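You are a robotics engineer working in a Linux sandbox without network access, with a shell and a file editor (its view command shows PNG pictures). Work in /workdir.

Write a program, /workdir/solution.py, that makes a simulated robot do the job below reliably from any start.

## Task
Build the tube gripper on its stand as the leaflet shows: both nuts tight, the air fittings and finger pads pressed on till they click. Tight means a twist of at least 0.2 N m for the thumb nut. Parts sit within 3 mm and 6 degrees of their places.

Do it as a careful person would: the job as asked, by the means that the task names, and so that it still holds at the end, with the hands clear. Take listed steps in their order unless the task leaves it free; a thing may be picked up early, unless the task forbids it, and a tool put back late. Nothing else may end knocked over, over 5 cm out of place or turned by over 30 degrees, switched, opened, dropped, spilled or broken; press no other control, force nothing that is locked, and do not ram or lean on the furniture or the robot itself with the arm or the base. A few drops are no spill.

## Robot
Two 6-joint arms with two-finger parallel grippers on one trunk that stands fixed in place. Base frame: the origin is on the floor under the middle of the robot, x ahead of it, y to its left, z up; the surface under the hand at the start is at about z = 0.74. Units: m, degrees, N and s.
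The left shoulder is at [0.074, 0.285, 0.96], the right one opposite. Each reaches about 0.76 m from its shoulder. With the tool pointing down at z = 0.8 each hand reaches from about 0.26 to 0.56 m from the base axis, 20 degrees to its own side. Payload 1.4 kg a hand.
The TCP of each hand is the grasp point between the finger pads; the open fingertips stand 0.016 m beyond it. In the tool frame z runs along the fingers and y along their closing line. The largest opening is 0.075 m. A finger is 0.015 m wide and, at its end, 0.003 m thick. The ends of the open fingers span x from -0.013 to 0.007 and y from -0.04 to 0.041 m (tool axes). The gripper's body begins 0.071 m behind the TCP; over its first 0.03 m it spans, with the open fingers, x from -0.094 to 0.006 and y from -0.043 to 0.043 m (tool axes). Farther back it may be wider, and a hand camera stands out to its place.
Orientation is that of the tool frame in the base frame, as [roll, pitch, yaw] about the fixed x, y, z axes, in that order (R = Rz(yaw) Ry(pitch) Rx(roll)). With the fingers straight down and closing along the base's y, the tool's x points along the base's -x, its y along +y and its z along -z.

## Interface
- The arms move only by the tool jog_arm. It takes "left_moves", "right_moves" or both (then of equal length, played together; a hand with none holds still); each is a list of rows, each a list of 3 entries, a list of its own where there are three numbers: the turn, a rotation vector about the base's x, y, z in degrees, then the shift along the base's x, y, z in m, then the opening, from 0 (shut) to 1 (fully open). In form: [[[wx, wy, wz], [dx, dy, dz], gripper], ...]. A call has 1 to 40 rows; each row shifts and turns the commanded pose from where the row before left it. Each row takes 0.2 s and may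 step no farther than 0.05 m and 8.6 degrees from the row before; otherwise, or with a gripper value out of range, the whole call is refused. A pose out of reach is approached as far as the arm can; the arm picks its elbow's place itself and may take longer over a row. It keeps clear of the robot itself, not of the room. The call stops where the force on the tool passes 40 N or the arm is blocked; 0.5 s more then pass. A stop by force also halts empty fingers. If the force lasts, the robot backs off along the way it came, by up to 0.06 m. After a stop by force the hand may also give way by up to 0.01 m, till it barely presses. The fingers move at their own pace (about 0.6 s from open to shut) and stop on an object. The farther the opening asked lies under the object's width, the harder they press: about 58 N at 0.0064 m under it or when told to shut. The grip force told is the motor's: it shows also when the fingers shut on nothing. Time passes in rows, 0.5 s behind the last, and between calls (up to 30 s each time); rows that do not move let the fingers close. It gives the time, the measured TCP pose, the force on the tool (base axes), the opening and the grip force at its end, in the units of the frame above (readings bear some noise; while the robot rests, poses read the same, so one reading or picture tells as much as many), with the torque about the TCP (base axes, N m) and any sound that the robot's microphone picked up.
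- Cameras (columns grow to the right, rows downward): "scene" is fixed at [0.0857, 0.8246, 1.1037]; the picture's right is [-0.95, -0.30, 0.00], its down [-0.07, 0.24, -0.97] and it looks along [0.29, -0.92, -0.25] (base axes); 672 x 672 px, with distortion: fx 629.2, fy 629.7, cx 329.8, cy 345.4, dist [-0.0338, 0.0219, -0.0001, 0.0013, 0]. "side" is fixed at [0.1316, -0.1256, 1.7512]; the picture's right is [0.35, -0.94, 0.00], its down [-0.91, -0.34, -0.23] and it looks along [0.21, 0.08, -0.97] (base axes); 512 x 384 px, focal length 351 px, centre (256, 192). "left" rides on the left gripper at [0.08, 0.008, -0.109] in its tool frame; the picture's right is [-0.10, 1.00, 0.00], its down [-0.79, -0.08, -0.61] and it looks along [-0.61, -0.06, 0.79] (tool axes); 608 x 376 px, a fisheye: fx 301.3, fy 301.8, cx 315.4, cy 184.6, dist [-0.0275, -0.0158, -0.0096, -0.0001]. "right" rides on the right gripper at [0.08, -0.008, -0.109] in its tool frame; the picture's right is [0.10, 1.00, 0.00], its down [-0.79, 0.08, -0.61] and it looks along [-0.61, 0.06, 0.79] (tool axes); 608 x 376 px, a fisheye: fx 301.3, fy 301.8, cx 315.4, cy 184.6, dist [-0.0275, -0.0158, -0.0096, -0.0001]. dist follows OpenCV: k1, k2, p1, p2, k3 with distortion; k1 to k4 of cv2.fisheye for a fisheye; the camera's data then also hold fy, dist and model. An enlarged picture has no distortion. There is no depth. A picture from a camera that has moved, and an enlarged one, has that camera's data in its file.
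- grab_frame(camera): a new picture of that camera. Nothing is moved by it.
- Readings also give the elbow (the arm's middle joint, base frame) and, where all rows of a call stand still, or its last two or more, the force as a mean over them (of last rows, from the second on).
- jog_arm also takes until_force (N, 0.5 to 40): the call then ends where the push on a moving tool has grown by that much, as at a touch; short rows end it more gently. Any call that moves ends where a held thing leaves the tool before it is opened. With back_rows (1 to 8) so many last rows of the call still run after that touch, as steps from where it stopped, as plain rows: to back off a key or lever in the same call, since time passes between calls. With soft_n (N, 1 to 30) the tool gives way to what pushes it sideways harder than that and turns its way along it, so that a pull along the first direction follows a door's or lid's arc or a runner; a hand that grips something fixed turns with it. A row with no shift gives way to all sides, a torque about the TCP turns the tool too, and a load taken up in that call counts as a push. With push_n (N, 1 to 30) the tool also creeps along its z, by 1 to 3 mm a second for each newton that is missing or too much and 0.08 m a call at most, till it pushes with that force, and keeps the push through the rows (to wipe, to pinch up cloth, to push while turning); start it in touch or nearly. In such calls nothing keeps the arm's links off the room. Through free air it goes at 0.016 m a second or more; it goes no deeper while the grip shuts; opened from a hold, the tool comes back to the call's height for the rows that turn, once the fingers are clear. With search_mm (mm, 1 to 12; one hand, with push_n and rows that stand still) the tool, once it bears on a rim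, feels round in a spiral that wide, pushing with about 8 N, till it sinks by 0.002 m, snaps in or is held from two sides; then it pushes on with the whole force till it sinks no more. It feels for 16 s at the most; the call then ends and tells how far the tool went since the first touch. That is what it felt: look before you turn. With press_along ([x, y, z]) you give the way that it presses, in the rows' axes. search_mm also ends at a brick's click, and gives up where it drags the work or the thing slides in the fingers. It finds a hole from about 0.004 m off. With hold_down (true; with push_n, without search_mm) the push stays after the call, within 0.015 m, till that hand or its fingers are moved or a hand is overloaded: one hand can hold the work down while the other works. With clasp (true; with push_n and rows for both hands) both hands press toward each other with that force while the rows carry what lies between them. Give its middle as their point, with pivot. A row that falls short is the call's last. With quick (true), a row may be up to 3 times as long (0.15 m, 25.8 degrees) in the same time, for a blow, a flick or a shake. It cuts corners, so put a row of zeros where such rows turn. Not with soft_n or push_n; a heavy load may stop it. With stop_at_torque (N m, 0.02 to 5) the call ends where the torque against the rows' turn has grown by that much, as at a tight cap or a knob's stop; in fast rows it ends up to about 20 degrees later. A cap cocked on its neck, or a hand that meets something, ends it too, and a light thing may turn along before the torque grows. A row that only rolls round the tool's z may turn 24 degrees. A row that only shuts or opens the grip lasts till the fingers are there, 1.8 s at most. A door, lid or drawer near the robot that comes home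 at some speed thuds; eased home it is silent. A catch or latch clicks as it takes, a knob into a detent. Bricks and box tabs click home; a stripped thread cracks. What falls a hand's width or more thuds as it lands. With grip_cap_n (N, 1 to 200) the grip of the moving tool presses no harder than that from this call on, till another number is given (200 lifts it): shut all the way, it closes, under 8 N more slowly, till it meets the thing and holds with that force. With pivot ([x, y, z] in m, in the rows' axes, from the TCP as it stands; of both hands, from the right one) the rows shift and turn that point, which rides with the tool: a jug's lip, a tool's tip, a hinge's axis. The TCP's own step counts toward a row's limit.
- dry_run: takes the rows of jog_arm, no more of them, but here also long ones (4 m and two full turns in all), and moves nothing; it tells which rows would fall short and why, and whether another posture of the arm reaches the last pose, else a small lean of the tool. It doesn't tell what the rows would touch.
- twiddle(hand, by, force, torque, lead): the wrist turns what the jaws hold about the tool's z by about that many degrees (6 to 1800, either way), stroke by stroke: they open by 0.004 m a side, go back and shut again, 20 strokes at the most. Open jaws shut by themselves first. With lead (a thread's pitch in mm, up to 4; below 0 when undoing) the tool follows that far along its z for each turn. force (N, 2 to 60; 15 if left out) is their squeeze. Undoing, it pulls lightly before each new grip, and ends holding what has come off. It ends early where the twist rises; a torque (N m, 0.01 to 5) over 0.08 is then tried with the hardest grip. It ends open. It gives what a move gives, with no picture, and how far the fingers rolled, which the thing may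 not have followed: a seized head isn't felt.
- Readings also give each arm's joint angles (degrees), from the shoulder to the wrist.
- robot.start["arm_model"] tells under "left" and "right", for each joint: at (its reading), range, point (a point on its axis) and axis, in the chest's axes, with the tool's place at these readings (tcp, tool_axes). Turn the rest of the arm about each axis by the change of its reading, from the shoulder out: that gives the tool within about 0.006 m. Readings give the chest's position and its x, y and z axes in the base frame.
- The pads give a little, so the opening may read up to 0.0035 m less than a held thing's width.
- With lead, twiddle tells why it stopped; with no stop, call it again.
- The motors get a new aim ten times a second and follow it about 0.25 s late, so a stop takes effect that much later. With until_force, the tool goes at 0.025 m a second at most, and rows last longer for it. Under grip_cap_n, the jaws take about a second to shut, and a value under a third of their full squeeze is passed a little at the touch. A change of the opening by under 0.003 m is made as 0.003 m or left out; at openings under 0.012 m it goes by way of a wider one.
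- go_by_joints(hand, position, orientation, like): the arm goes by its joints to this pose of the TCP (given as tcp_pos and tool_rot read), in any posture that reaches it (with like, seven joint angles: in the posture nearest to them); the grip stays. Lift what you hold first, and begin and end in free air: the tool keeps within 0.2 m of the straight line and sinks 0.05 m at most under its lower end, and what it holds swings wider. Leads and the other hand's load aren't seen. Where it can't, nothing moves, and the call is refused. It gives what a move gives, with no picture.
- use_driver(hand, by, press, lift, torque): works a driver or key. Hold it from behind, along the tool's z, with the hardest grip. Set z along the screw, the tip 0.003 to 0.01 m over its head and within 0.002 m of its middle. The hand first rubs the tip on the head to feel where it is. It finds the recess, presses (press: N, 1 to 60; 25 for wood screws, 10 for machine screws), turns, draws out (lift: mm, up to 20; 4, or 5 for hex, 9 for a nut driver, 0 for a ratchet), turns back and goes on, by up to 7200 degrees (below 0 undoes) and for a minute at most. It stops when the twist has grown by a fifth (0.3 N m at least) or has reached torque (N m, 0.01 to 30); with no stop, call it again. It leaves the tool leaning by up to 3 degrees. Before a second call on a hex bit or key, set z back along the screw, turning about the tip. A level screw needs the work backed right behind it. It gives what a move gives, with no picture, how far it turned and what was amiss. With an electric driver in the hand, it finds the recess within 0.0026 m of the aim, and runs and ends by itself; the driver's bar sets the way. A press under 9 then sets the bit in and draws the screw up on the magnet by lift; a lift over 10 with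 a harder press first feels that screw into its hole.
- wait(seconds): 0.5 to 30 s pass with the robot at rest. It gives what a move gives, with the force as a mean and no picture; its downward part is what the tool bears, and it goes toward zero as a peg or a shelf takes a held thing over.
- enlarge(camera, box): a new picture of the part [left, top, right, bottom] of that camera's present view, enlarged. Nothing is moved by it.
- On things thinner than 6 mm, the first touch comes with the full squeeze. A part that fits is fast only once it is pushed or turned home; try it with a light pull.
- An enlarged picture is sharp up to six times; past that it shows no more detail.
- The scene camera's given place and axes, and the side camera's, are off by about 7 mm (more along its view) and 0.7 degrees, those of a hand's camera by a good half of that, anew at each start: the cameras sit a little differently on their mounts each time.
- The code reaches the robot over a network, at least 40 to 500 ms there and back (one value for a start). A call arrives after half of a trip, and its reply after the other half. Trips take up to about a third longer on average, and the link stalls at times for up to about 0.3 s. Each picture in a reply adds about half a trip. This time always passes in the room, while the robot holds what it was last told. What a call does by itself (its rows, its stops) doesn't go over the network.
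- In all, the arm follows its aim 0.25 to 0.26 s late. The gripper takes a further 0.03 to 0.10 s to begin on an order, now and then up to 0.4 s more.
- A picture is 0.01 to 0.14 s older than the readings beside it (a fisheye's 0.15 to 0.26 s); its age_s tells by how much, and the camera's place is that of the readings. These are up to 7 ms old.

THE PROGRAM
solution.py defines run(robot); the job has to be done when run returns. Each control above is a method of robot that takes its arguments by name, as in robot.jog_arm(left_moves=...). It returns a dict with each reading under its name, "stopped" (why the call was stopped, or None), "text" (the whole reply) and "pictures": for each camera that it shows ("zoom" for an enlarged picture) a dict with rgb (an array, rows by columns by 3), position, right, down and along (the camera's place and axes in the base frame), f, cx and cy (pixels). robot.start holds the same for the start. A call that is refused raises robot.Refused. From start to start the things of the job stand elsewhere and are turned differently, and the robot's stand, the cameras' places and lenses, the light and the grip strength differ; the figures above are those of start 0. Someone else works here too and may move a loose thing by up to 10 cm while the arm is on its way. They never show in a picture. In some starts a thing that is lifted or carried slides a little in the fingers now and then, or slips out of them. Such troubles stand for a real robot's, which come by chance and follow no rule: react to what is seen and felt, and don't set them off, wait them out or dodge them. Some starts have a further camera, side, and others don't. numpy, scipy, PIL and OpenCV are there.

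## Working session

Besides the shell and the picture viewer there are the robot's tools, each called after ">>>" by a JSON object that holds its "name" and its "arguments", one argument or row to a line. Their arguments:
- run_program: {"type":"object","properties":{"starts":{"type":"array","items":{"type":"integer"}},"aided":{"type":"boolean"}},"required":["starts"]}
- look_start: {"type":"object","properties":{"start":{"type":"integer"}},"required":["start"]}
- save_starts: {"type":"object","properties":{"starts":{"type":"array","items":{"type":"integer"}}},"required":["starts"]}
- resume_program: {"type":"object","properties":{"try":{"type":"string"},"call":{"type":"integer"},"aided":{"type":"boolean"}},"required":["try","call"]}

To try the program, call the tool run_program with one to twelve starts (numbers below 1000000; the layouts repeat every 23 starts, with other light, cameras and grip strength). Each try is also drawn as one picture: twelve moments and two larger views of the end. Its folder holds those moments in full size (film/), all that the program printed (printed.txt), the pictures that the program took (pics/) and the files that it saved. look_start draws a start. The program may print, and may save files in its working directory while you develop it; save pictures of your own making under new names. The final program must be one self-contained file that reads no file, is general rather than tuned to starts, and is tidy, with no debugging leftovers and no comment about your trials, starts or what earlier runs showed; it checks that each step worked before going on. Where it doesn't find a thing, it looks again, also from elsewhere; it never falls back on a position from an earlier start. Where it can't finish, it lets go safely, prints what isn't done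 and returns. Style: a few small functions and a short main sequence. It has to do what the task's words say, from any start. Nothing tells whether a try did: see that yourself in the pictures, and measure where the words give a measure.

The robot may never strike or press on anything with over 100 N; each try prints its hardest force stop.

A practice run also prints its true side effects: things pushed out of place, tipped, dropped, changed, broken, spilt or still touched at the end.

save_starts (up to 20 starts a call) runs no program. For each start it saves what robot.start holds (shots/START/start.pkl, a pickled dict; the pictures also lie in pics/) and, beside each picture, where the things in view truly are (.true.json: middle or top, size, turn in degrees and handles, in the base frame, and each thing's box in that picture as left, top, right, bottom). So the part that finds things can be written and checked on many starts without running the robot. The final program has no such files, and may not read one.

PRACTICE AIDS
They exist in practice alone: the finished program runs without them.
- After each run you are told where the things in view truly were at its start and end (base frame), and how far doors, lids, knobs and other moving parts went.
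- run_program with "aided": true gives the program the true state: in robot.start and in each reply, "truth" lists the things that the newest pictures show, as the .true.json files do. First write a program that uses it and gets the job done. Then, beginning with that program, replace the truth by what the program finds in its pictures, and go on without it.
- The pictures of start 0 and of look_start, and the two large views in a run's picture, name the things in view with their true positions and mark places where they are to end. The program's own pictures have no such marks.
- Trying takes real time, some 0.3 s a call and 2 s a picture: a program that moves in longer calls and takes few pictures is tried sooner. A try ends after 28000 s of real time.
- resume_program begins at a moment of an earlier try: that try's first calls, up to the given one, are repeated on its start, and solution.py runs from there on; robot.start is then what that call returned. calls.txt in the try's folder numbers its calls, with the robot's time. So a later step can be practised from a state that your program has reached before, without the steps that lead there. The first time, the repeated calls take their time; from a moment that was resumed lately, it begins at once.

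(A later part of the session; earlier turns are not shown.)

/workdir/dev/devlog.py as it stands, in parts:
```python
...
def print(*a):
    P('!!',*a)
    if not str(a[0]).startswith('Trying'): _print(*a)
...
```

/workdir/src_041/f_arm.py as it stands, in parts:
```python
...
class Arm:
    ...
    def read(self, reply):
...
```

```bash
cd /workdir; cat src/d_vision.py src/e_find.py
```

```text
# ---------------------------------------------------------------- seeing

def ramp(value, zero, one):
    return np.clip((value - zero) / (one - zero), 0, 1)


def tones(rgb, board):
    """Redness, blueness and lightness, as logarithms relative to the colour of the board."""
    r, g, b = np.moveaxis(np.log((rgb + 8) / (board + 8)), -1, 0)
    return r - g, b - g, (r + g + b) / 3


def colours(rgb, board):
    """How well pixels agree with each of the kit's colours."""
    red, blue, light = tones(rgb, board)
    plain = ramp(abs(red + 0.1), 0.3, 0.2) * ramp(abs(blue - 0.15), 0.35, 0.25)
    brass = ramp(blue, -0.1, -0.35) * ramp(red, 0.45, 0.3)
    return np.array([0 * red, plain * ramp(blue, 0.05, 0.18), plain * ramp(light, -0.2, -0.6), brass, brass,
                     ramp(red, 0.3, 0.45) * ramp(blue, -0.08, -0.2), ramp(red, 0.2, 0.4) * ramp(blue, -0.18, -0.06),
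                     ramp(blue, 0.38, 0.55)])


class View:
    """An enlarged picture of a hand camera, with the arm's state when it was taken."""

    def __init__(self, picture, arm):
        self.rgb = cv2.GaussianBlur(picture["rgb"].astype(np.float32), (0, 0), 0.9)
        self.f, self.centre = picture["f"], np.array([picture["cx"], picture["cy"]]) - 0.5
        self.arm, self.q, self.width = arm, arm.q.copy(), arm.width
        self.locate()

    def locate(self):
        self.tool = self.arm.tool(self.q)
        self.camera = self.tool @ self.arm.mount
        self.eye, self.layers = self.camera[:3, 3], {}
        self.hand = [planes - [0, 0, 0, 1.2] for planes in hand(round(self.width)).planes_at(self.tool)[:-3]]

    def pixels(self, points):
        c = (points - self.eye) @ self.camera[:3, :3]
        return self.centre + self.f * c[..., :2] / c[..., 2:].clip(1)

    def points(self, pixels, z):
        """Where the rays of pixels meet the height z."""
        rays = np.c_[pixels - self.centre, np.full(len(pixels), self.f)] @ self.camera[:3, :3].T
        return self.eye + rays * ((z - self.eye[2]) / rays[:, 2].clip(max=-1))[:, None]

    def zoom(self, point):
        """Pixels to a millimetre at that point."""
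        return self.f / max(20, (point - self.eye) @ self.camera[:3, 2])

    def frames(self, points):
        return (abs(self.pixels(points) / self.rgb.shape[1::-1] - 0.5) < 0.49).all(1)

    def shows(self, points, blockers=()):
        inside = self.frames(points)
        inside[inside] = ~hidden(self.hand + list(blockers), points[inside], self.eye)
        return inside

    def sample(self, pixels):
        return cv2.remap(self.rgb, pixels.astype(np.float32), None, cv2.INTER_LINEAR, borderMode=cv2.BORDER_REPLICATE)

    def maps(self, scale):
        """The shrunken picture as maps from 0 to 255: one for each colour, then edges of eight directions."""
        if scale not in self.layers:
            small = cv2.resize(self.rgb, None, fx=1 / scale, fy=1 / scale, interpolation=cv2.INTER_AREA)
            level = 8 * (small.mean(2, keepdims=True) + 30)
            gx, gy = cv2.Sobel(small, -1, 1, 0) / level, cv2.Sobel(small, -1, 0, 1) / level
            cos, sin = (gx * gx - gy * gy).sum(2), 2 * (gx * gy).sum(2)
            strength, turn = 1 - 1 / (1 + np.hypot(cos, sin) / 0.02 ** 2), np.arctan2(sin, cos)
            edges = [cv2.GaussianBlur(strength * np.cos(turn - k * np.pi / 4).clip(0) ** 2, (0, 0), 0.7)
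                     for k in range(8)]
            stack = np.uint8(255 * np.concatenate([colours(small, self.arm.board_colour), edges]))
            self.layers[scale] = np.pad(stack, ((0, 0), (40, 40), (40, 40)))
        return self.layers[scale]


def outline(view, shape, T, blockers, most=700):
    """The edge points that the view shows: in the shape's frame, as pixels, with their normals and lengths there."""
    points, along, first, second = np.hsplit(shape.edges, 4)
    sight = place(inv(T), view.eye[None]) - points
    a, b = (sight * first).sum(1) > 0, (sight * second).sum(1) > 0
    rounded = abs((first * second).sum(1) - 0.95) < 0.0495
    keep = np.flatnonzero(np.where(rounded, a ^ b, a | b) & view.frames(place(T, points)))
    skip = 1 + len(keep) // most
    keep = keep[::skip][view.shows(place(T, points[keep[::skip]]), shape.planes_at(T) + list(blockers))]
    pixels = view.pixels(place(T, points[keep]))
    tangent = view.pixels(place(T, points[keep] + along[keep])) - pixels
    return points[keep], pixels, unit(tangent[:, ::-1] * [-1, 1]), norm(tangent, axis=1) * shape.step * skip


def patches(view, shape, T, blockers, most=120):
    """Pixels at which the view should show the shape's coloured faces, and those colours."""
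    points, normals, colour = place(T, shape.faces[:, :3]), shape.faces[:, 3:6] @ T[:3, :3].T, shape.faces[:, 6]
    area = np.cumsum((unit(view.eye - points) * normals).sum(1).clip(0) * (colour != ANY) * view.frames(points))
    keep = np.searchsorted(area, np.linspace(0, area[-1], most + 2)[1:-1] if area[-1] else [])
    keep = keep[view.shows(points[keep], shape.planes_at(T) + list(blockers))]
    return view.pixels(points[keep]), colour[keep].astype(int)


def slide(view, shape, T, reach, blockers=(), grain=1.0):
    """Shifts a pose across the view, by up to reach, to where edges and colours match best. Gives match and pose."""
    _, pixels, normals, lengths = outline(view, shape, T, blockers, 200)
    if len(pixels) < 12:
        return 0, T
    zoom = view.zoom(place(T, shape.middle[None])[0])
    scale = int(2 ** np.clip(max(round(np.log2(zoom * grain)), np.ceil(np.log2(zoom * reach / 38))), 0, 4))
    r = min(39, int(reach * zoom / scale) + 1)
    windows = np.lib.stride_tricks.sliding_window_view(view.maps(scale), (2 * r + 1,) * 2, (1, 2))

    def match(pixels, layers, weights):
        u, v = ((pixels + 0.5) // scale).astype(int).T + 40 - r
        return np.tensordot(np.float32(weights / (255 * weights.sum() + 1e-9)), windows[layers, v, u], 1)

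    spots, colour = patches(view, shape, T, blockers, 60)
    total = match(pixels, 8 + np.round(heading(normals) / 22.5).astype(int) % 8, lengths)
    total += 0.5 * match(spots, colour, np.ones(len(spots)))
    _, best, _, spot = cv2.minMaxLoc(total)
    return best, at(*view.camera[:3, :2] @ (np.array(spot) - r) * scale / zoom) @ T


def search(view, shape, T, reach, blockers=()):
    """The three shifts of a pose, by up to reach in any direction, at which its edges match best."""
    points, _, normals, lengths = outline(view, shape, T, blockers, 200)
    if len(points) < 12:
        return []
    points = place(T, points)
    scale = int(2 ** np.clip(round(np.log2(view.zoom(points.mean(0)) * reach / 8)), 0, 4))
    shifts = np.mgrid[-6:7, -6:7, -6:7:1.5].reshape(3, -1).T @ facing(points.mean(0) - view.eye)[:3, :3].T * reach / 6
    maps, found = view.maps(scale), []
    u, v = ((view.pixels(points + shifts[:, None]) + 0.5) // scale + 40).clip(0, np.array(maps.shape[:0:-1]) - 1).astype(int).T
    total = lengths @ maps[8 + np.round(heading(normals) / 22.5).astype(int)[:, None] % 8, v, u]
    for _ in range(3):
        found.append(at(*shifts[total.argmax()]) @ T)
        total[norm(shifts - shifts[total.argmax()], axis=1) < reach / 2.5] = 0
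    return found


def seek_edges(view, pixels, normals, reach):
    """For each pixel, the offset to the likeliest edge along its normal and how clear that edge is."""
    steps = np.arange(-reach - 2, reach + 3)
    line = pixels[:, None] + steps[:, None] * normals[:, None]
    profile = sum(view.sample(line + side * normals[:, None, ::-1] * [-1, 1]) for side in (-1.5, 0, 1.5)) / 3
    slope = norm(profile[:, 2:] - profile[:, :-2], axis=2) / 2
    contrast = slope[:, 1:-1] / (profile[:, 2:-2].mean(2) + 30)
    peaks = (slope[:, 1:-1] >= slope[:, 2:]) & (slope[:, 1:-1] >= slope[:, :-2])
    merit = peaks * (contrast.clip(max=0.06) + 0.1 * contrast) * np.exp(-(steps[2:-2] / reach) ** 2)
    i, j = np.arange(len(pixels)), merit.argmax(1)
    a, b, c = slope[i, j], slope[i, j + 1], slope[i, j + 2]
    offset = steps[j + 2] + np.clip((a - c) / (2 * (a - 2 * b + c) - 1e-9), -0.5, 0.5)
    return offset, peaks[i, j] * ramp(contrast[i, j], 0.008, 0.03)


Fit = collections.namedtuple("Fit", "merit support colour T cov")


def refine(view, shape, T, prior, cov, blockers=(), reaches=(8, 5, 3, 2)):
    """Fits a shape's pose to the edges in a view, from T, given a prior pose and its covariance."""
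    trust = inv(cov)
    for reach in reaches:
        points, pixels, normals, lengths = outline(view, shape, T, blockers)
        if len(points) < 12:
            return Fit(-1e9, 0, 0, prior, cov)
        offset, clear = seek_edges(view, pixels, normals, reach)
        relative = inv(view.camera) @ T
        c = place(relative, points)
        push = view.f / c[:, 2:] * np.c_[normals, -(normals * c[:, :2]).sum(1) / c[:, 2]] @ relative[:3, :3]
        J, step, pull = np.c_[np.radians(np.cross(points, push)), push], np.zeros(6), trust @ gap(T, prior)
        share = lengths * min(1 / 8, 80 / lengths.sum())
        for _ in range(6):
            weight = share * clear / (1 + ((offset - J @ step) / (0.25 * reach + 0.3)) ** 2)
            total = J.T * weight @ J + trust
            step = solve(total, J.T * weight @ offset + pull)
        T = T @ nudge(step)
    zoom = view.zoom(place(T, shape.middle[None])[0])
    support = np.average(clear * np.exp(-((offset - J @ step) / max(1, 0.3 * zoom)) ** 2), weights=lengths)
    spots, colour = patches(view, shape, T, blockers)
    agreement = 1
    if len(spots):
        votes = colours(view.sample(spots[None])[0], view.arm.board_colour)[colour, np.arange(len(spots))]
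        agreement = min(votes.mean(), 0.2 + votes[colour == colour.max()].mean() + (shape.radius > 50))
    return Fit((support + 0.5 * agreement - 0.7) * lengths.sum() / zoom, support, agreement, T, inv(total))


def spread(turn, shift):
    """The covariance of a pose that is known to within a turn and a shift."""
    return np.diag(np.r_[turn * np.ones(3), shift * np.ones(3)] ** 2)


# ---------------------------------------------------------------- finding things

Kind = collections.namedtuple("Kind", "colour size support rests spins weight")
UPRIGHT, INVERTED, ON_FACE, ON_SIDE = (0, 0, 0), (0, 180, 0), (0, 90, 0), (90, 0, 0)
FITTING_RESTS = ((ON_FACE, 360), ((0, 103, 0), 360), (INVERTED, 1))

# The colour that gives a part away and the size of that patch, the edge support that a true match reaches, the
# ways it may rest (a tilt, and the range of headings that differ), how often it repeats round z, and its weight.
KINDS = {
    "stand": Kind(YELLOW, 50, 0.45, ((UPRIGHT, 360),), 1, 0),
    "body": Kind(ANY, 70, 0.45, ((UPRIGHT, 360), ((44, 0, 0), 360), ((-51, 0, 0), 360)), 1, 5),
    "spacer": Kind(BLUE, 70, 0.5, ((UPRIGHT, 360),), 1, 2.5),
    "red fitting": Kind(RED, 13, 0.4, FITTING_RESTS, 24, 0),
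    "blue fitting": Kind(BLUE, 13, 0.4, FITTING_RESTS, 24, 0),
    "pad": Kind(ORANGE, 18, 0.4, ((UPRIGHT, 180), (INVERTED, 180), (ON_FACE, 360), (ON_SIDE, 360)), 2, 0),
    "nut": Kind(GOLD, 20, 0.4, ((UPRIGHT, 1), (INVERTED, 1), *(((0, t, 0), 360) for t in (25, 50, 70, 90))), 24, 0),
    "sensor": Kind(YELLOW, 8, 0.45, ((UPRIGHT, 180), (ON_FACE, 360), (ON_SIDE, 360)), 2, 0),
    "finger": Kind(BLACK, 18, 0.5, ((UPRIGHT, 180), (ON_FACE, 180), (ON_SIDE, 180)), 2, 0),
    "dowel": Kind(ANY, 8, 0.45, ((UPRIGHT, 1), (ON_FACE, 180)), 24, 0),
}


class Thing:
    def __init__(self, kind, T):
        self.kind, self.T, self.shape = kind, T, SHAPES[kind]

    def middle(self, T=None):
        return place(self.T if T is None else T, self.shape.middle[None])[0]

    def planes(self):
        return self.shape.planes_at(self.T)


def planes_of(things):
    return [planes for thing in things for planes in thing.planes()]


def blockers_of(view, things, point, radius):
    """The solids of those things that may stand between the view and a ball round the point."""
    near = []
    for thing in things:
        way, offset = unit(view.eye - point), thing.middle() - point
        if norm(offset - way * max(0, offset @ way)) < radius + thing.shape.radius:
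            near.append(thing)
    return planes_of(near)


@functools.cache
def rests(kind):
    """For each way in which a thing may lie, its poses by heading: touching z = 0, with its middle on the z axis."""
    shape, step = SHAPES[kind], 8 if SHAPES[kind].radius > 50 else 15
    ways = [spin(Z, np.arange(0, span, step)) @ pose(tilt) @ at(*-shape.middle) for tilt, span in KINDS[kind].rests]
    return [at(z=-place(turns, shape.corners)[..., 2].min(1)) @ turns for turns in ways]


def alike(shape, A, B):
    """Whether two poses are turned the same, but for the shape's symmetry."""
    a, b = ((shape.corners - shape.middle) @ T[:3, :3].T for T in (A, B))
    return norm(a[:, None] - b, axis=2).min(1).max() < 0.18 * shape.radius


def ends(kind, T):
    """A pose and, for a pad, whose ends differ only by the hole, the same turned end for end."""
    return [T] + [T @ about(SHAPES[kind].middle, spin(Y, 180))] * (kind == "pad")


def right_way_round(view, kind, T, things):
    """Whether a view shows that a pad's hole is at the end where its pose has it: 1 if so, -1 if not, 0 if unseen."""
    if kind != "pad":
        return 1
    top = (view.eye - T[:3, 3]) @ T[:3, 2] > 10
    face = place(T @ at(z=20 * top), np.mgrid[-5:6, -7:8, 0:1].reshape(3, -1).T)
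    shown = view.shows(face, blockers_of(view, things, face.mean(0), 10)).mean() > 0.9
    if not shown or abs(unit(view.eye - face.mean(0)) @ T[:3, 2]) < 0.25:
        return 0
    hollow = tones(view.sample(view.pixels(face[None])), view.arm.board_colour)[2].std() > 0.11
    return -1 if hollow == top else 1


def free_pixels(view, things, colour=ANY):
    """The half-size picture's pixels that neither the hand nor known things account for, as far as a colour goes."""
    mask = np.ones(np.array(view.rgb.shape[:2]) // 2, np.uint8)
    pieces = [place(view.tool, corners) for corners, _ in hand(round(view.width)).solids[:-3]]
    for thing in things:
        pieces += [place(thing.T, corners) for corners, own in (thing.shape.solids + thing.shape.marks)[thing.kind == "board":]
                   if colour <= BLACK or own not in (GREY, BLACK)]
    for corners in pieces:
        if ((corners - view.eye) @ view.camera[:3, 2] > 5).all():
            cv2.fillConvexPoly(mask, cv2.convexHull(np.int32(view.pixels(corners) / 2)), 0)
    return cv2.erode(mask, np.ones((5, 5), np.uint8))


def seeds(view, kind, things):
    """Pixels near which something unaccounted for might be of this kind, each with its strength."""
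    maps = view.maps(2)[:, 40:-40, 40:-40] / np.float32(255)
    colour, size = KINDS[kind][:2]
    vacant = free_pixels(view, things, colour)
    size *= view.zoom(view.points(np.array([view.rgb.shape[1::-1]]) / 2, BOARD)[0]) / 2
    if colour == ANY:
        blurred = np.array([cv2.GaussianBlur(layer * vacant, (0, 0), size / 2) for layer in maps[8:]])
        cue = 6 * np.sqrt(blurred[:4] * blurred[4:]).max(0)
    else:
        patch = maps[colour] * vacant
        cue = cv2.GaussianBlur(patch, (0, 0), size / 2.5) - (colour == BLACK) * cv2.GaussianBlur(patch, (0, 0), size)
    peaks = (cue == cv2.dilate(cue, np.ones((int(size) | 1,) * 2, np.uint8))) & (cue > 0.13)
    return [(cue[v, u], np.array([u, v]) * 2 + 0.5) for v, u in np.argwhere(peaks)]


def telling(kind):
    """The middle of the faces whose colour gives a kind away."""
    faces, colour = SHAPES[kind].faces, KINDS[kind].colour
    return faces[(faces[:, 6] == colour) | (colour == ANY), :3].mean(0)


def identify(view, kind, pixel, floor, blockers):
    """The fits of a kind, in the ways it may rest on the floor, that best explain the view round a pixel."""
    shape, guesses = SHAPES[kind], []
    reach, grain = max(0.5 * KINDS[kind].size + 6, shape.radius - 45), min(2.5, 0.4 + shape.radius / 40)
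    for turns in rests(kind):
        anchors = place(turns, telling(kind)[None])[:, 0]
        poses = at(*(view.points(pixel[None], floor + anchors[0, 2]) - anchors).T) @ turns
        guesses += sorted((slide(view, shape, T, reach, blockers, grain) for T in poses), key=lambda pair: -pair[0])[:4]
    if shape.radius > 50:
        guesses = [slide(view, shape, T @ spin(Z, turn), 12, blockers, 1.5) for _, T in guesses for turn in (-6, -2, 2, 6)]
    guesses = sorted(guesses, key=by_first)[:-13:-1]
    fits = [refine(view, shape, T, T, spread(6, 5), blockers) for match, T in guesses if match > 0.8 * guesses[0][0]]
    return sorted(fits, key=lambda fit: -fit.merit)


def plausible(kind, fit, stricter=0):
    return fit.support > KINDS[kind].support + stricter and fit.colour > 0.35


def find_board(views, blockers):
    """The board's pose, from where the views show its colour rather than the table's, and then from its edges."""
    grid = np.stack(np.meshgrid(np.arange(4, 600, 6.0), np.arange(4, 600, 6.0)), -1).reshape(-1, 2)
    points = np.vstack([view.points(grid, BOARD) for view in views])
    red, blue, light = np.hstack([tones(view.sample(grid[None])[0], view.arm.board_colour) for view in views])
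    vote = ((abs(blue) < 0.06) * 1.0 - (abs(blue - 0.15) < 0.06)) * (abs(red + 0.04) < 0.09) * (light > -0.5)
    best, bins = (-np.inf, None), [np.arange(-1000, 1000, 5)] * 2
    for yaw in np.arange(-105, -75):
        x, y, _ = place(spin(Z, -yaw), points).T
        cells = np.histogram2d(x, y, bins, weights=vote)[0] / (np.histogram2d(x, y, bins)[0] + 0.1)
        _, score, _, (j, i) = cv2.minMaxLoc(cv2.blur(cells, (65, 121)))
        best = max(best, (score, spin(Z, yaw) @ at(5 * i - 997.5, 5 * j - 997.5, BOARD)), key=by_first)
    T, cov = best[1], spread([0.1, 0.1, 1.5], [6, 6, 0.5])
    for reaches, view in itertools.product(((12, 8, 5), (5, 3, 2)), views):
        fit = refine(view, SHAPES["board"], T, T, cov + spread([0.01, 0.01, 0.1], [0.7, 0.7, 0.1]), blockers, reaches)
        if fit.support > 0.4:
            T, cov = fit.T, fit.cov
    return at(*T[:2, 3], BOARD) @ spin(Z, heading(T[:3, 0]))
```

```bash
cd /workdir; sed -n 24,400p src/h_look.py
```

```text
def fit_mount(bench, arm):
    """Finds how the camera sits on the hand from where it sees the fingertips."""
    for yaw in (20, -30, 70):
        bench.travel(arm, arm.reach(at(340, 400 * arm.sign, 985) @ downward(yaw * arm.sign)), 75)
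        arm.drive(75)
        view = arm.shoot(arm.tool(arm.q)[:3, 3], 62)
        view.camera, view.eye, view.hand, shape = arm.mount, arm.mount[:3, 3], [], fingertips(arm.width)
        fit = max((refine(view, shape, T, np.eye(4), spread(0.3, 4.5), (), (12, 8, 5, 3, 2))
                   for reach in (8, 16) for T in search(view, shape, np.eye(4), reach)), key=by_merit)
        if fit.support > 0.68:
            arm.mount = inv(fit.T) @ arm.mount
            return
    raise Trouble(f"the {arm.side} camera does not make out its fingers")


class Calibration:
    """Solves for each arm's joint offsets, camera mount and footing, and for the landmarks' poses, from sightings."""

    def __init__(self, arms):
        self.arms, self.mounts = arms, np.array([arm.mount for arm in arms])
        self.sightings, self.marks, self.guesses = {}, [], []
        self.doubts = [1.3, 0.7, 0.7, 1.9, 1.3, 3, *[0.3] * 6, 0.5, 0.5, 0.01, 3, 3, 3] * 2

    def add(self, mark, doubts):
        self.marks.append(mark)
        self.guesses.append(mark.T)
        self.doubts += doubts

    def sight(self, views, mark, reach, cov):
        for view in views:
            view.locate()
            fit = match(view, mark, [other for other in self.marks if other is not mark], reach, cov)
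            if fit.support > 0.45 and fit.merit > 40:
                self.sightings[view, mark] = inv(view.camera) @ fit.T, fit.cov
                self.adjust()
        for view in views:
            view.locate()

    def corrections(self, x):
        """For both arms: the joints' offsets, the mounts and the footings."""
        own, bases = x[:36].reshape(2, 18), at(*np.array([arm.base for arm in self.arms]).T)
        return own[:, :6], nudge(own[:, 6:12]) @ self.mounts, bases @ nudge(own[:, 12:]) @ inv(bases)

    def adjust(self):
        seen, covs = map(np.array, zip(*self.sightings.values()))
        arms, marks = np.array([(self.arms.index(view.arm), self.marks.index(mark)) for view, mark in self.sightings]).T
        bases, q = np.array([self.arms[i].base for i in arms]).T, np.array([view.q for view, _ in self.sightings])

        def misfit(x):
            offset, mount, footing = (both[arms] for both in self.corrections(x))
            poses = self.guesses @ nudge(x[36:].reshape(-1, 6))
            return gap(seen, inv(footing @ frames(bases, q + offset)[-1] @ mount) @ poses[marks])

        x, prior = np.zeros(len(self.doubts)), np.array(self.doubts) ** -2.0
        for round_ in range(5):
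            errors = misfit(x)
            J = np.stack([misfit(x + step) - errors for step in np.eye(len(x)) / 1e3], -1) * 1e3
            total, pull = np.diag(prior), -prior * x
            for arm, error, rows, cov in zip(arms, errors, J, covs):
                play = 0.1 * rows[:, 18 * arm:18 * arm + 6]
                weight = inv(cov + play @ play.T)
                weight /= 1 + (round_ > 1) * (error @ weight @ error) / 15
                total, pull = total + rows.T @ weight @ rows, pull - rows.T @ weight @ error
            x += solve(total, pull)
        for arm, *own in zip(self.arms, *self.corrections(x)):
            arm.offset, arm.mount, arm.footing = own
        for mark, guess, step in zip(self.marks, self.guesses, x[36:].reshape(-1, 6)):
            mark.T = guess @ nudge(step)


def spot_stand(views, stand):
    """Finds the stand anew, in the view that shows it best."""
    fits = []
    for view in views:
        for _, pixel in sorted(seeds(view, "stand", []), key=by_first)[-2:]:
            for fit in identify(view, "stand", pixel, BOARD + 3, ())[:3]:
                fits.append(refine(view, stand.shape, fit.T, fit.T, spread(2, 3)))
    fits = [fit for fit in fits if plausible("stand", fit)]
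    if not fits:
        raise Trouble("the stand is not to be seen")
    T = max(fits, key=by_merit).T
    stand.T = at(*T[:2, 3], BOARD + 31) @ spin(Z, heading(T[:3, 0]))


def spot_parcel(bench, views):
    """Adds the parcel beside the board, if there is one, to the things that the hands keep clear of."""
    parcel = Thing("parcel", bench.one("board").T @ at(400, 125))
    for view in itertools.chain(views, (look(bench, parcel.middle(), 150, 350, azimuth) for azimuth in (0, 60))):
        fit = match(view, parcel, (), 35, spread([0.3, 0.3, 3], [20, 20, 1]))
        if fit.support > 0.5 and fit.merit > 150:
            return bench.things.append(Thing("parcel", fit.T))


def orbit(bench, arm, point):
    angles = (80, 20, 300), (50, 45, 280), (0, 50, 330), (-50, 45, 280), (-80, 20, 300)
    return [look(bench, point, 135, distance, azimuth, slant, [arm]) for azimuth, slant, distance in angles]


def sample_board(arm, views, stand):
    """Takes the board's colour, as this arm's camera shows it, from round the stand."""
    around = place(stand.T, ring(1, -31, corners=90) * [270, 200, 1] - 10 * Y)
    rgb = np.vstack([view.sample(view.pixels(around)[None])[0][view.shows(around)] for view in views if view.arm is arm])
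    warmth = rgb[:, 0] / (rgb[:, 2] + 1)
    arm.board_colour = np.median(rgb[warmth > np.percentile(warmth, 40)], 0)


def calibrate(bench):
    """Finds the stand and the board, and calibrates both arms and their cameras on them."""
    left, right = bench.arms
    views = []
    for arm, sides in ((left, (390, 160)), (right, (-170, 50))):
        fit_mount(bench, arm)
        views += [look(bench, np.array([460, y, BOARD]), 260, 400, 35 * bench.failures, arms=[arm]) for y in sides]
        arm.board_colour = np.median(views[-1].rgb.reshape(-1, 3), 0)
    stand, calibration = Thing("stand", None), Calibration(bench.arms)
    spot_stand(views, stand)
    calibration.add(stand, [1, 1.5, 5, 20, 20, 1.5])
    views += orbit(bench, right, stand.middle()) + orbit(bench, left, stand.middle())
    for reach in (35, 6):
        calibration.sight(views, stand, reach, spread(5, 20))
    for arm in bench.arms:
        sample_board(arm, views, stand)
    board = Thing("board", find_board(views[:4], stand.planes()))
    calibration.add(board, [0.05, 0.05, 2, 10, 10, 0.2])
    views += orbit(bench, right, place(board.T, np.array([[200, 50, 0]]))[0])
    for reach in (8, 3):
        calibration.sight(views, board, reach, spread(1, 6))
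    if min(sum(view.arm is arm for view, _ in calibration.sightings) for arm in bench.arms) < 5:
        raise Trouble("the arms could not be calibrated")
    bench.things += [board, Thing("leaflet", board.T), stand]
    spot_parcel(bench, views[2:4])


def match(view, thing, others, reach, cov):
    """Fits a thing that should be within reach of where it is thought to be."""
    shape, blockers = thing.shape, blockers_of(view, others, thing.middle(), thing.shape.radius + reach)
    starts = [thing.T, slide(view, shape, thing.T, reach, blockers, min(2.5, 0.3 + reach / 15))[1]]
    for turn in (range(-12, 13, 4) if reach > 20 else [0]) if shape.radius > 50 else ():
        starts += search(view, shape, thing.T @ spin(Z, turn), 1.3 * reach, blockers)[:1 if turn else 3]
    return max((refine(view, shape, T, thing.T, cov, blockers) for T in starts), key=by_merit)


def seat(bench, thing, view):
    """Moves a loose thing along the line of sight till it rests on what is under it, as nearly as that is known."""
    relief, way = bench.relief(thing), unit(thing.middle() - view.eye)
    racked = 11 < relief.height(thing.middle()) - BOARD < 16 and abs(thing.T[2, 2]) > 0.95
    above = (Relief((), BOARD) if racked else relief).headroom(thing.T[None], thing.shape.edges[:, :3], -4)[0]
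    if -6 < above < 9:
        thing.T = at(*way * (above - np.clip(above, 0.5, 3)) / max(0.6, -way[2])) @ thing.T


def sweep(bench, attempt=0):
    """Views that cover the board and the table round it."""
    spots = [(x, y, 0) for x, way in zip((-260, -90, 80, 250), BOTH * 2) for y in (130, -90)[::way]]
    spots = place(bench.one("board").T, np.array(spots) * (1, 1.2, 0.85, 1.35)[attempt % 4])
    return [look(bench, point, 135, 330, (0, 50, -50)[attempt % 3]) for point in spots]


def on_table(bench, point):
    x, y, _ = place(inv(bench.one("board").T), point[None])[0]
    return abs(x) < 420 + 20 * bench.failures and -250 < y < 270


def confusion(view, thing, things):
    """How much of a thing lies over what is known or out of sight, and how full of strange edges the view is round it."""
    hull = cv2.convexHull(np.int32(view.pixels(place(thing.T, thing.shape.corners)) / 2))
    zoom, vacant = view.zoom(thing.middle()) / 2, free_pixels(view, things, KINDS[thing.kind].colour)
    inner = cv2.fillConvexPoly(np.zeros_like(vacant), hull, 1)
    band = cv2.dilate(inner, np.ones((int(18 * zoom) | 1,) * 2)) - cv2.dilate(inner, np.ones((int(5 * zoom) | 1,) * 2))
    edges = view.maps(2)[8:, 40:-40, 40:-40].max(0) * free_pixels(view, things) / 255
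    clear = (inner * cv2.erode(vacant, np.ones((int(4 * zoom) | 1,) * 2))).sum() / max(inner.sum(), cv2.contourArea(hull), 1)
    return 1 - clear, (edges * band).sum() / (band.sum() + 1)


def sheen(view, dowel):
    """How much a view speaks for a steel bar there: bluish, with a gleam, the same all along, and ending there."""
    middle, axis = dowel.middle(), dowel.T[:3, 2]
    across = np.outer(np.linspace(-3.5, 3.5, 12), unit(np.cross(axis, view.eye - middle)))
    grid = middle + np.arange(-26, 27)[:, None, None] * axis + across
    red, blue, light = tones(view.sample(view.pixels(grid)), view.arm.board_colour)
    change = sum(abs(tone - tone[16:37].mean(0)).mean(1) for tone in (2 * blue, light))
    stop = min(change[:7].mean(), change[-7:].mean()) / (change[16:37].mean() + 0.02)
    bluest, profile = np.percentile(blue[10:43], 98), light[16:37].mean(0)
    gleam = 0.2 * ramp(profile.max() - profile[[0, -1]].max(), 0.2, 0.45)
    unlike = 0.5 * ramp(bluest, 0.25, 0.17) + (bluest > 0.47 or np.median(red[10:43]) < -0.25 or profile.max() < -0.6)
    return np.clip(0.2 * (stop - 2.2) + gleam, -0.4 * (abs(axis[2]) < 0.7), 0.2) - unlike


def cap(view, dowel):
    """How much a view speaks for the end of an upright steel bar there: a disc that is even, bluish and stands out."""
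    top, circle = dowel.middle() + 16 * dowel.T[:3, 2] * np.sign(dowel.T[2, 2]), ring(2, 0, corners=16)
    around = place(facing(view.eye - top), circle)
    _, blue, light = tones(view.sample(view.pixels(top + np.array([0.7 * circle, 1.8 * circle, 5.5 * around, 7 * around]))),
                           view.arm.board_colour)
    contrast = max(tone[:2].mean() - np.median(tone[2:]) for tone in (blue, light / 5))
    return 0.35 * ramp(contrast, 0.03, 0.11) * ramp(light[:2].std(), 0.12, 0.05) * ramp(blue[:2].mean(), 0.1, 0.2) - 0.1


def credit(view, kind, fit, things):
    """How much a fit speaks for a thing of that kind; a true one comes well above zero."""
    thing, score = Thing(kind, fit.T), min(fit.support - KINDS[kind].support, fit.colour - 0.3)
    if thing.shape.radius < 50:
        overlap, clutter = confusion(view, thing, things)
        plain = kind == "finger" or kind == "dowel" and (fit.support < 0.72 or abs(fit.T[2, 2]) < 0.9)
        score -= max(0, overlap - 0.15) * (0.9 if plain else 0.3) + max(0, clutter - 0.3)
    if kind == "dowel":
        score += sheen(view, thing) + (cap(view, thing) if abs(fit.T[2, 2]) > 0.9 else 0)
    return score


def overhang(bench, points):
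    """How far the outermost of some points lies beyond the board's edge."""
    return (abs(place(inv(bench.one("board").T), points)[..., :2]) - [300, 160]).max((-2, -1))


def floors(bench, point):
    """The heights at which something near a point may rest."""
    beyond, top = overhang(bench, point[None]), Relief(bench.all("board") + bench.all("stand")).height(point, 4)
    return [floor for floor, there in ((TABLE, beyond > -16), (BOARD, beyond < 16), (top, top > BOARD + 1)) if there]


def candidates(bench, kind, views, patience):
    """Things of a kind that the views may show and that are not known yet, the likeliest first."""
    found = [(1, Thing(kind, bench.one("board").T @ at(x, 35))) for x in (135, 180) if kind == "sensor"]
    cues = [(cue, view, pixel, view.points(pixel[None], BOARD + 10)[0])
            for view in views for cue, pixel in seeds(view, kind, bench.things)]
    cues = sorted((cue for cue in cues if on_table(bench, cue[3])), key=lambda cue: -cue[0])
    for _, view, pixel, point in cues[:(18 if kind == "dowel" else 3) * (3 + patience)]:
        if not any(score > 0.25 and hidden(thing.planes(), view.points(pixel[None], 700), view.eye, 3)[0]
                   for score, thing in found):
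            fits = identify(view, kind, pixel, np.mean(floors(bench, point)[:2]), blockers_of(view, bench.things, point, 40))
            scored = [(credit(view, kind, fit, bench.things), Thing(kind, fit.T)) for fit in fits[:3]]
            found += sorted(scored, key=by_first)[-1:]
    return [thing for score, thing in sorted(found, key=by_first)[::-1] if score > -0.02 - 0.015 * patience]


def inspect(bench, thing, arms=None):
    """Looks closely at a supposed thing, from more sides till it is clear how it lies. Tells whether it is there."""
    shape, kind, others, views, poses = thing.shape, thing.kind, bench.without(thing), [], [thing.T]
    for azimuth, slant in ((0, 30), (70, 45), (-70, 45)):
        view = look(bench, thing.middle(), shape.radius + 26, 165 + 1.3 * shape.radius, azimuth, slant, arms)
        views.append(view)
        blockers = blockers_of(view, others, thing.middle(), shape.radius + 20)
        expected = view.pixels(place(thing.T, telling(kind)[None]))[0]
        spots = sorted((pixel for _, pixel in seeds(view, kind, others)), key=lambda pixel: norm(pixel - expected))
        spots = [pixel for pixel in spots[:1] if 5 < norm(pixel - expected) / view.zoom(thing.middle()) < 28]
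        for pixel, floor in itertools.product([expected] + spots, floors(bench, thing.middle())):
            poses += [T for fit in identify(view, kind, pixel, floor, blockers)[:4] for T in ends(kind, fit.T)]
        table = [[match(view, Thing(kind, T), others, 8, spread(4, 4)) for view in views] for T in poses]
        middles = np.array([[thing.middle(fit.T) for fit in row] for row in table])
        merits = [sum(fit.merit for fit in row) for row in table] - 6 * len(views) * norm(middles.std(1), axis=1)
        n = merits.argmax()
        credits = np.array([credit(view, kind, fit, others) for view, fit in zip(views, table[n])])
        best = table[n][credits.argmax()]
        if credits.max() < -0.15 * (thing in bench.things):
            return False
        sense = sum(right_way_round(view, kind, fit.T, others) for view, fit in zip(views, table[n]))
        thing.T = ends(kind, best.T)[sense < 0]
        seat(bench, thing, views[credits.argmax()])
        rivals = [merit for merit, row, middle in zip(merits, table, middles)
                  if not alike(shape, row[0].T, best.T) or norm((middle - middles[n]).mean(0)) > 6]
        if merits[n] > max(rivals, default=0) + 0.2 * best.merit and credits.sum() > 0.22 and sense:
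            break
    return np.sort(credits)[-2:].sum() > 0.2


def gather(bench, kind, views, patience):
    """Adds the things of a kind that the views show and a closer look confirms."""
    def vacant(thing):
        point = thing.middle()
        return (bench.relief().height(point, -8) < point[2] + 5 or kind == "sensor" or bench.unknown > TABLE) and all(
            norm(point - other.middle()) > 9 for other in bench.parts())

    tried = []
    for thing in candidates(bench, kind, views, patience) if bench.lacks(kind) else ():
        point = thing.middle()
        misses = sum(other.kind == kind and norm(other.middle() - point) < 14 for other in bench.phantoms)
        if bench.lacks(kind) and misses <= patience and vacant(thing) and all(norm(point - old) > 12 for old in tried):
            tried.append(point)
            with contextlib.suppress(Trouble):
                found = inspect(bench, thing) and vacant(thing)
                (bench.things if found else bench.phantoms).append(thing)


def review(bench, views):
    """Forgets the loose parts that the views should show but do not, unless a closer look finds them."""
    for thing in bench.parts():
        others, corners = bench.without(thing), place(thing.T, thing.shape.corners)
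        fits = [match(view, thing, others, 4, spread(2, 3)) for view in views if view.frames(corners).all()
                and view.shows(thing.middle()[None], blockers_of(view, others, thing.middle(), 5))[0]]
        with contextlib.suppress(Trouble):
            if fits and not any(plausible(thing.kind, fit) for fit in fits) and not inspect(bench, thing):
                bench.things.remove(thing)


def learn(bench, views, patience):
    """Adds all the parts that are not known yet and that the views show."""
    for kind in list(KINDS)[1:]:
        gather(bench, kind, views, patience)
        bench.unknown = TALLEST if bench.lacks("body") else TABLE


def survey(bench, needed, near=None):
    """Looks for the parts that are not known, near a point first and then all over, till a needed one is found."""
    for attempt in range(0 if near is None else -1, 5):
        views = [look(bench, near, 135, 330)] if attempt < 0 else sweep(bench, attempt + bench.failures)
        review(bench, views if attempt < 0 or bench.failures else [])
        learn(bench, views, 1 + 2 * max(attempt, 0))
        if bench.all(needed):
            return
    raise Trouble(f"no {needed} is to be seen")


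def take_stock(bench):
    """Looks for all the parts, and once more if some are missing."""
    survey(bench, "body")
    if any(map(bench.lacks, HOLDS)):
        learn(bench, sweep(bench, 1), 3)
```

```bash
cd /workdir; awk 'length>120 {print FILENAME":"FNR":"$0}' src/*.py; python -m pyflakes --version 2>/dev/null; python - <<'E'
import ast,glob
src=''.join(open(f).read() for f in sorted(glob.glob('/workdir/src/*.py')))
t=ast.parse(src)
L=[(n.end_lineno-n.lineno+1,n.name) for n in ast.walk(t) if isinstance(n,ast.FunctionDef)]
print(len(L),sorted(L)[::-1][:14])
import re,collections
c=collections.Counter(re.findall(r'\w+',src))
print([n for _,n in L if c[n]<2],[x.id for n in t.body if isinstance(n,ast.Assign) for x in ast.walk(n) if isinstance(x,ast.Name) and isinstance(x.ctx,ast.Store) and c[x.id]<2])
E
```

```text
src/c_parts.py:33:    return Shape([(stem, GOLD), (rod(14.4, 12, 18), GOLD), (rod(13.7, 18, 37.6), colour)], [(ring(4.9, 37.7), ANY)], 0.8)
src/c_parts.py:74:                    (slab(80, 24, 0, 15, 157.5, 35), GREY)] + [(slab(8, 60, 0, 10, x, -55), GREY) for x in (-250, -160)],
src/d_vision.py:130:    u, v = ((view.pixels(points + shifts[:, None]) + 0.5) // scale + 40).clip(0, np.array(maps.shape[:0:-1]) - 1).astype(int).T
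src/e_find.py:85:        pieces += [place(thing.T, corners) for corners, own in (thing.shape.solids + thing.shape.marks)[thing.kind == "board":]
src/e_find.py:124:        guesses = [slide(view, shape, T @ spin(Z, turn), 12, blockers, 1.5) for _, T in guesses for turn in (-6, -2, 2, 6)]
src/g_space.py:5:    return (points[..., 0] * 0.5 + 50.5).astype(int).clip(0, 549), (points[..., 1] * 0.5 + 400.5).astype(int).clip(0, 799)
src/h_look.py:5:    azimuths, slants, factors = np.reshape(np.meshgrid(range(-100, 101, 10), range(3, 76, 8), (0.85, 1, 1.2, 1.5, 1.9)), (3, -1))
src/h_look.py:126:    rgb = np.vstack([view.sample(view.pixels(around)[None])[0][view.shows(around)] for view in views if view.arm is arm])
src/h_look.py:189:    """How much of a thing lies over what is known or out of sight, and how full of strange edges the view is round it."""
src/h_look.py:195:    clear = (inner * cv2.erode(vacant, np.ones((int(4 * zoom) | 1,) * 2))).sum() / max(inner.sum(), cv2.contourArea(hull), 1)
src/h_look.py:217:    _, blue, light = tones(view.sample(view.pixels(top + np.array([0.7 * circle, 1.8 * circle, 5.5 * around, 7 * around]))),
src/h_look.py:255:            fits = identify(view, kind, pixel, np.mean(floors(bench, point)[:2]), blockers_of(view, bench.things, point, 40))
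src/i_plan.py:4:FITTING_HOLDS = (("y", 13.7, (0, 0, 29), 0), ("y", 13.7, (0, 0, 35), 2), ("y", 15, (0, 0, 12), 5), ("z", 37.7, (0, 0, 18.8), 7))
src/i_plan.py:6:    "dowel": [("y", 8, (0, 0, z), cost) for z, cost in ((25, 0), (20, 0.5), (12, 0.5), (7, 0))] + [("z", 32, (0, 0, 16), 5)],
src/i_plan.py:11:    "sensor": [(axis, width, (0, 0, z), cost) for axis, width in (("y", 8), ("x", 10)) for z, cost in ((37, 0), (12, 2))]
src/i_plan.py:17:    "pad": [(axis, width, (0, 0, z), cost) for axis, width in (("y", 20), ("x", 16)) for z, cost in ((11, 0), (15, 0.3))]
src/i_plan.py:49:    room[i] = np.minimum(room[i], arm.leeway(arm.reach(lifted(T[i], rise)))) * (motor[:, 2] - relief.height(motor, 38) > 40)
src/i_plan.py:84:            room = sum(relief.height(points, margin).max(1) - relief.height(points, -4).min(1) < 1 for margin in (8, 16, 28))
src/i_plan.py:85:            poses += [at(*spots[i]) @ turn for i in set((distances - 130 * room + 999 * (room == 0)).argmin(1)) if room[i]]
src/i_plan.py:96:    """Ways to take a thing a little askew, which the closing fingers put right, and their costs. The first is square."""
src/i_plan.py:108:        return [np.hstack(tables) for tables in zip(*(rate(arm, relief, thing.kind, poses, *details) for arm in bench.arms))]
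src/j_hand.py:7:        fits.append(match(view, stand, bench.without(stand), reach, spread([0.5, 0.5, turn], [1 + reach / 3, 1 + reach / 3, 2.5])))
src/k_fit.py:155:        options += [(len(run) / (1 + (lean / 35) ** 2) * (1 + 0.2 * bench.failures * bench.dice.random()), arm, grips[run])
src/l_haul.py:32:        if skew > 150 or all(norm(stud - arm.base) > 700 or abs((heading(arm.base - stud) - bearing + 180) % 360 - 180) > 40
src/l_haul.py:76:            arm.drive(arm.command(arm.reach(at(*way * (moved @ way + 12)) @ T), pull + (5 + 0.58 * norm(pull)) * Z), pace=12)
183 [(63, 'insert'), (36, 'install'), (31, 'pick'), (29, 'press'), (28, 'plan'), (28, 'inspect'), (26, 'refine'), (25, 'calibrate'), (25, 'adjust'), (24, 'screw'), (23, 'haul'), (22, 'drive'), (21, 'feel_hold'), (20, 'recover')]
[] []
```

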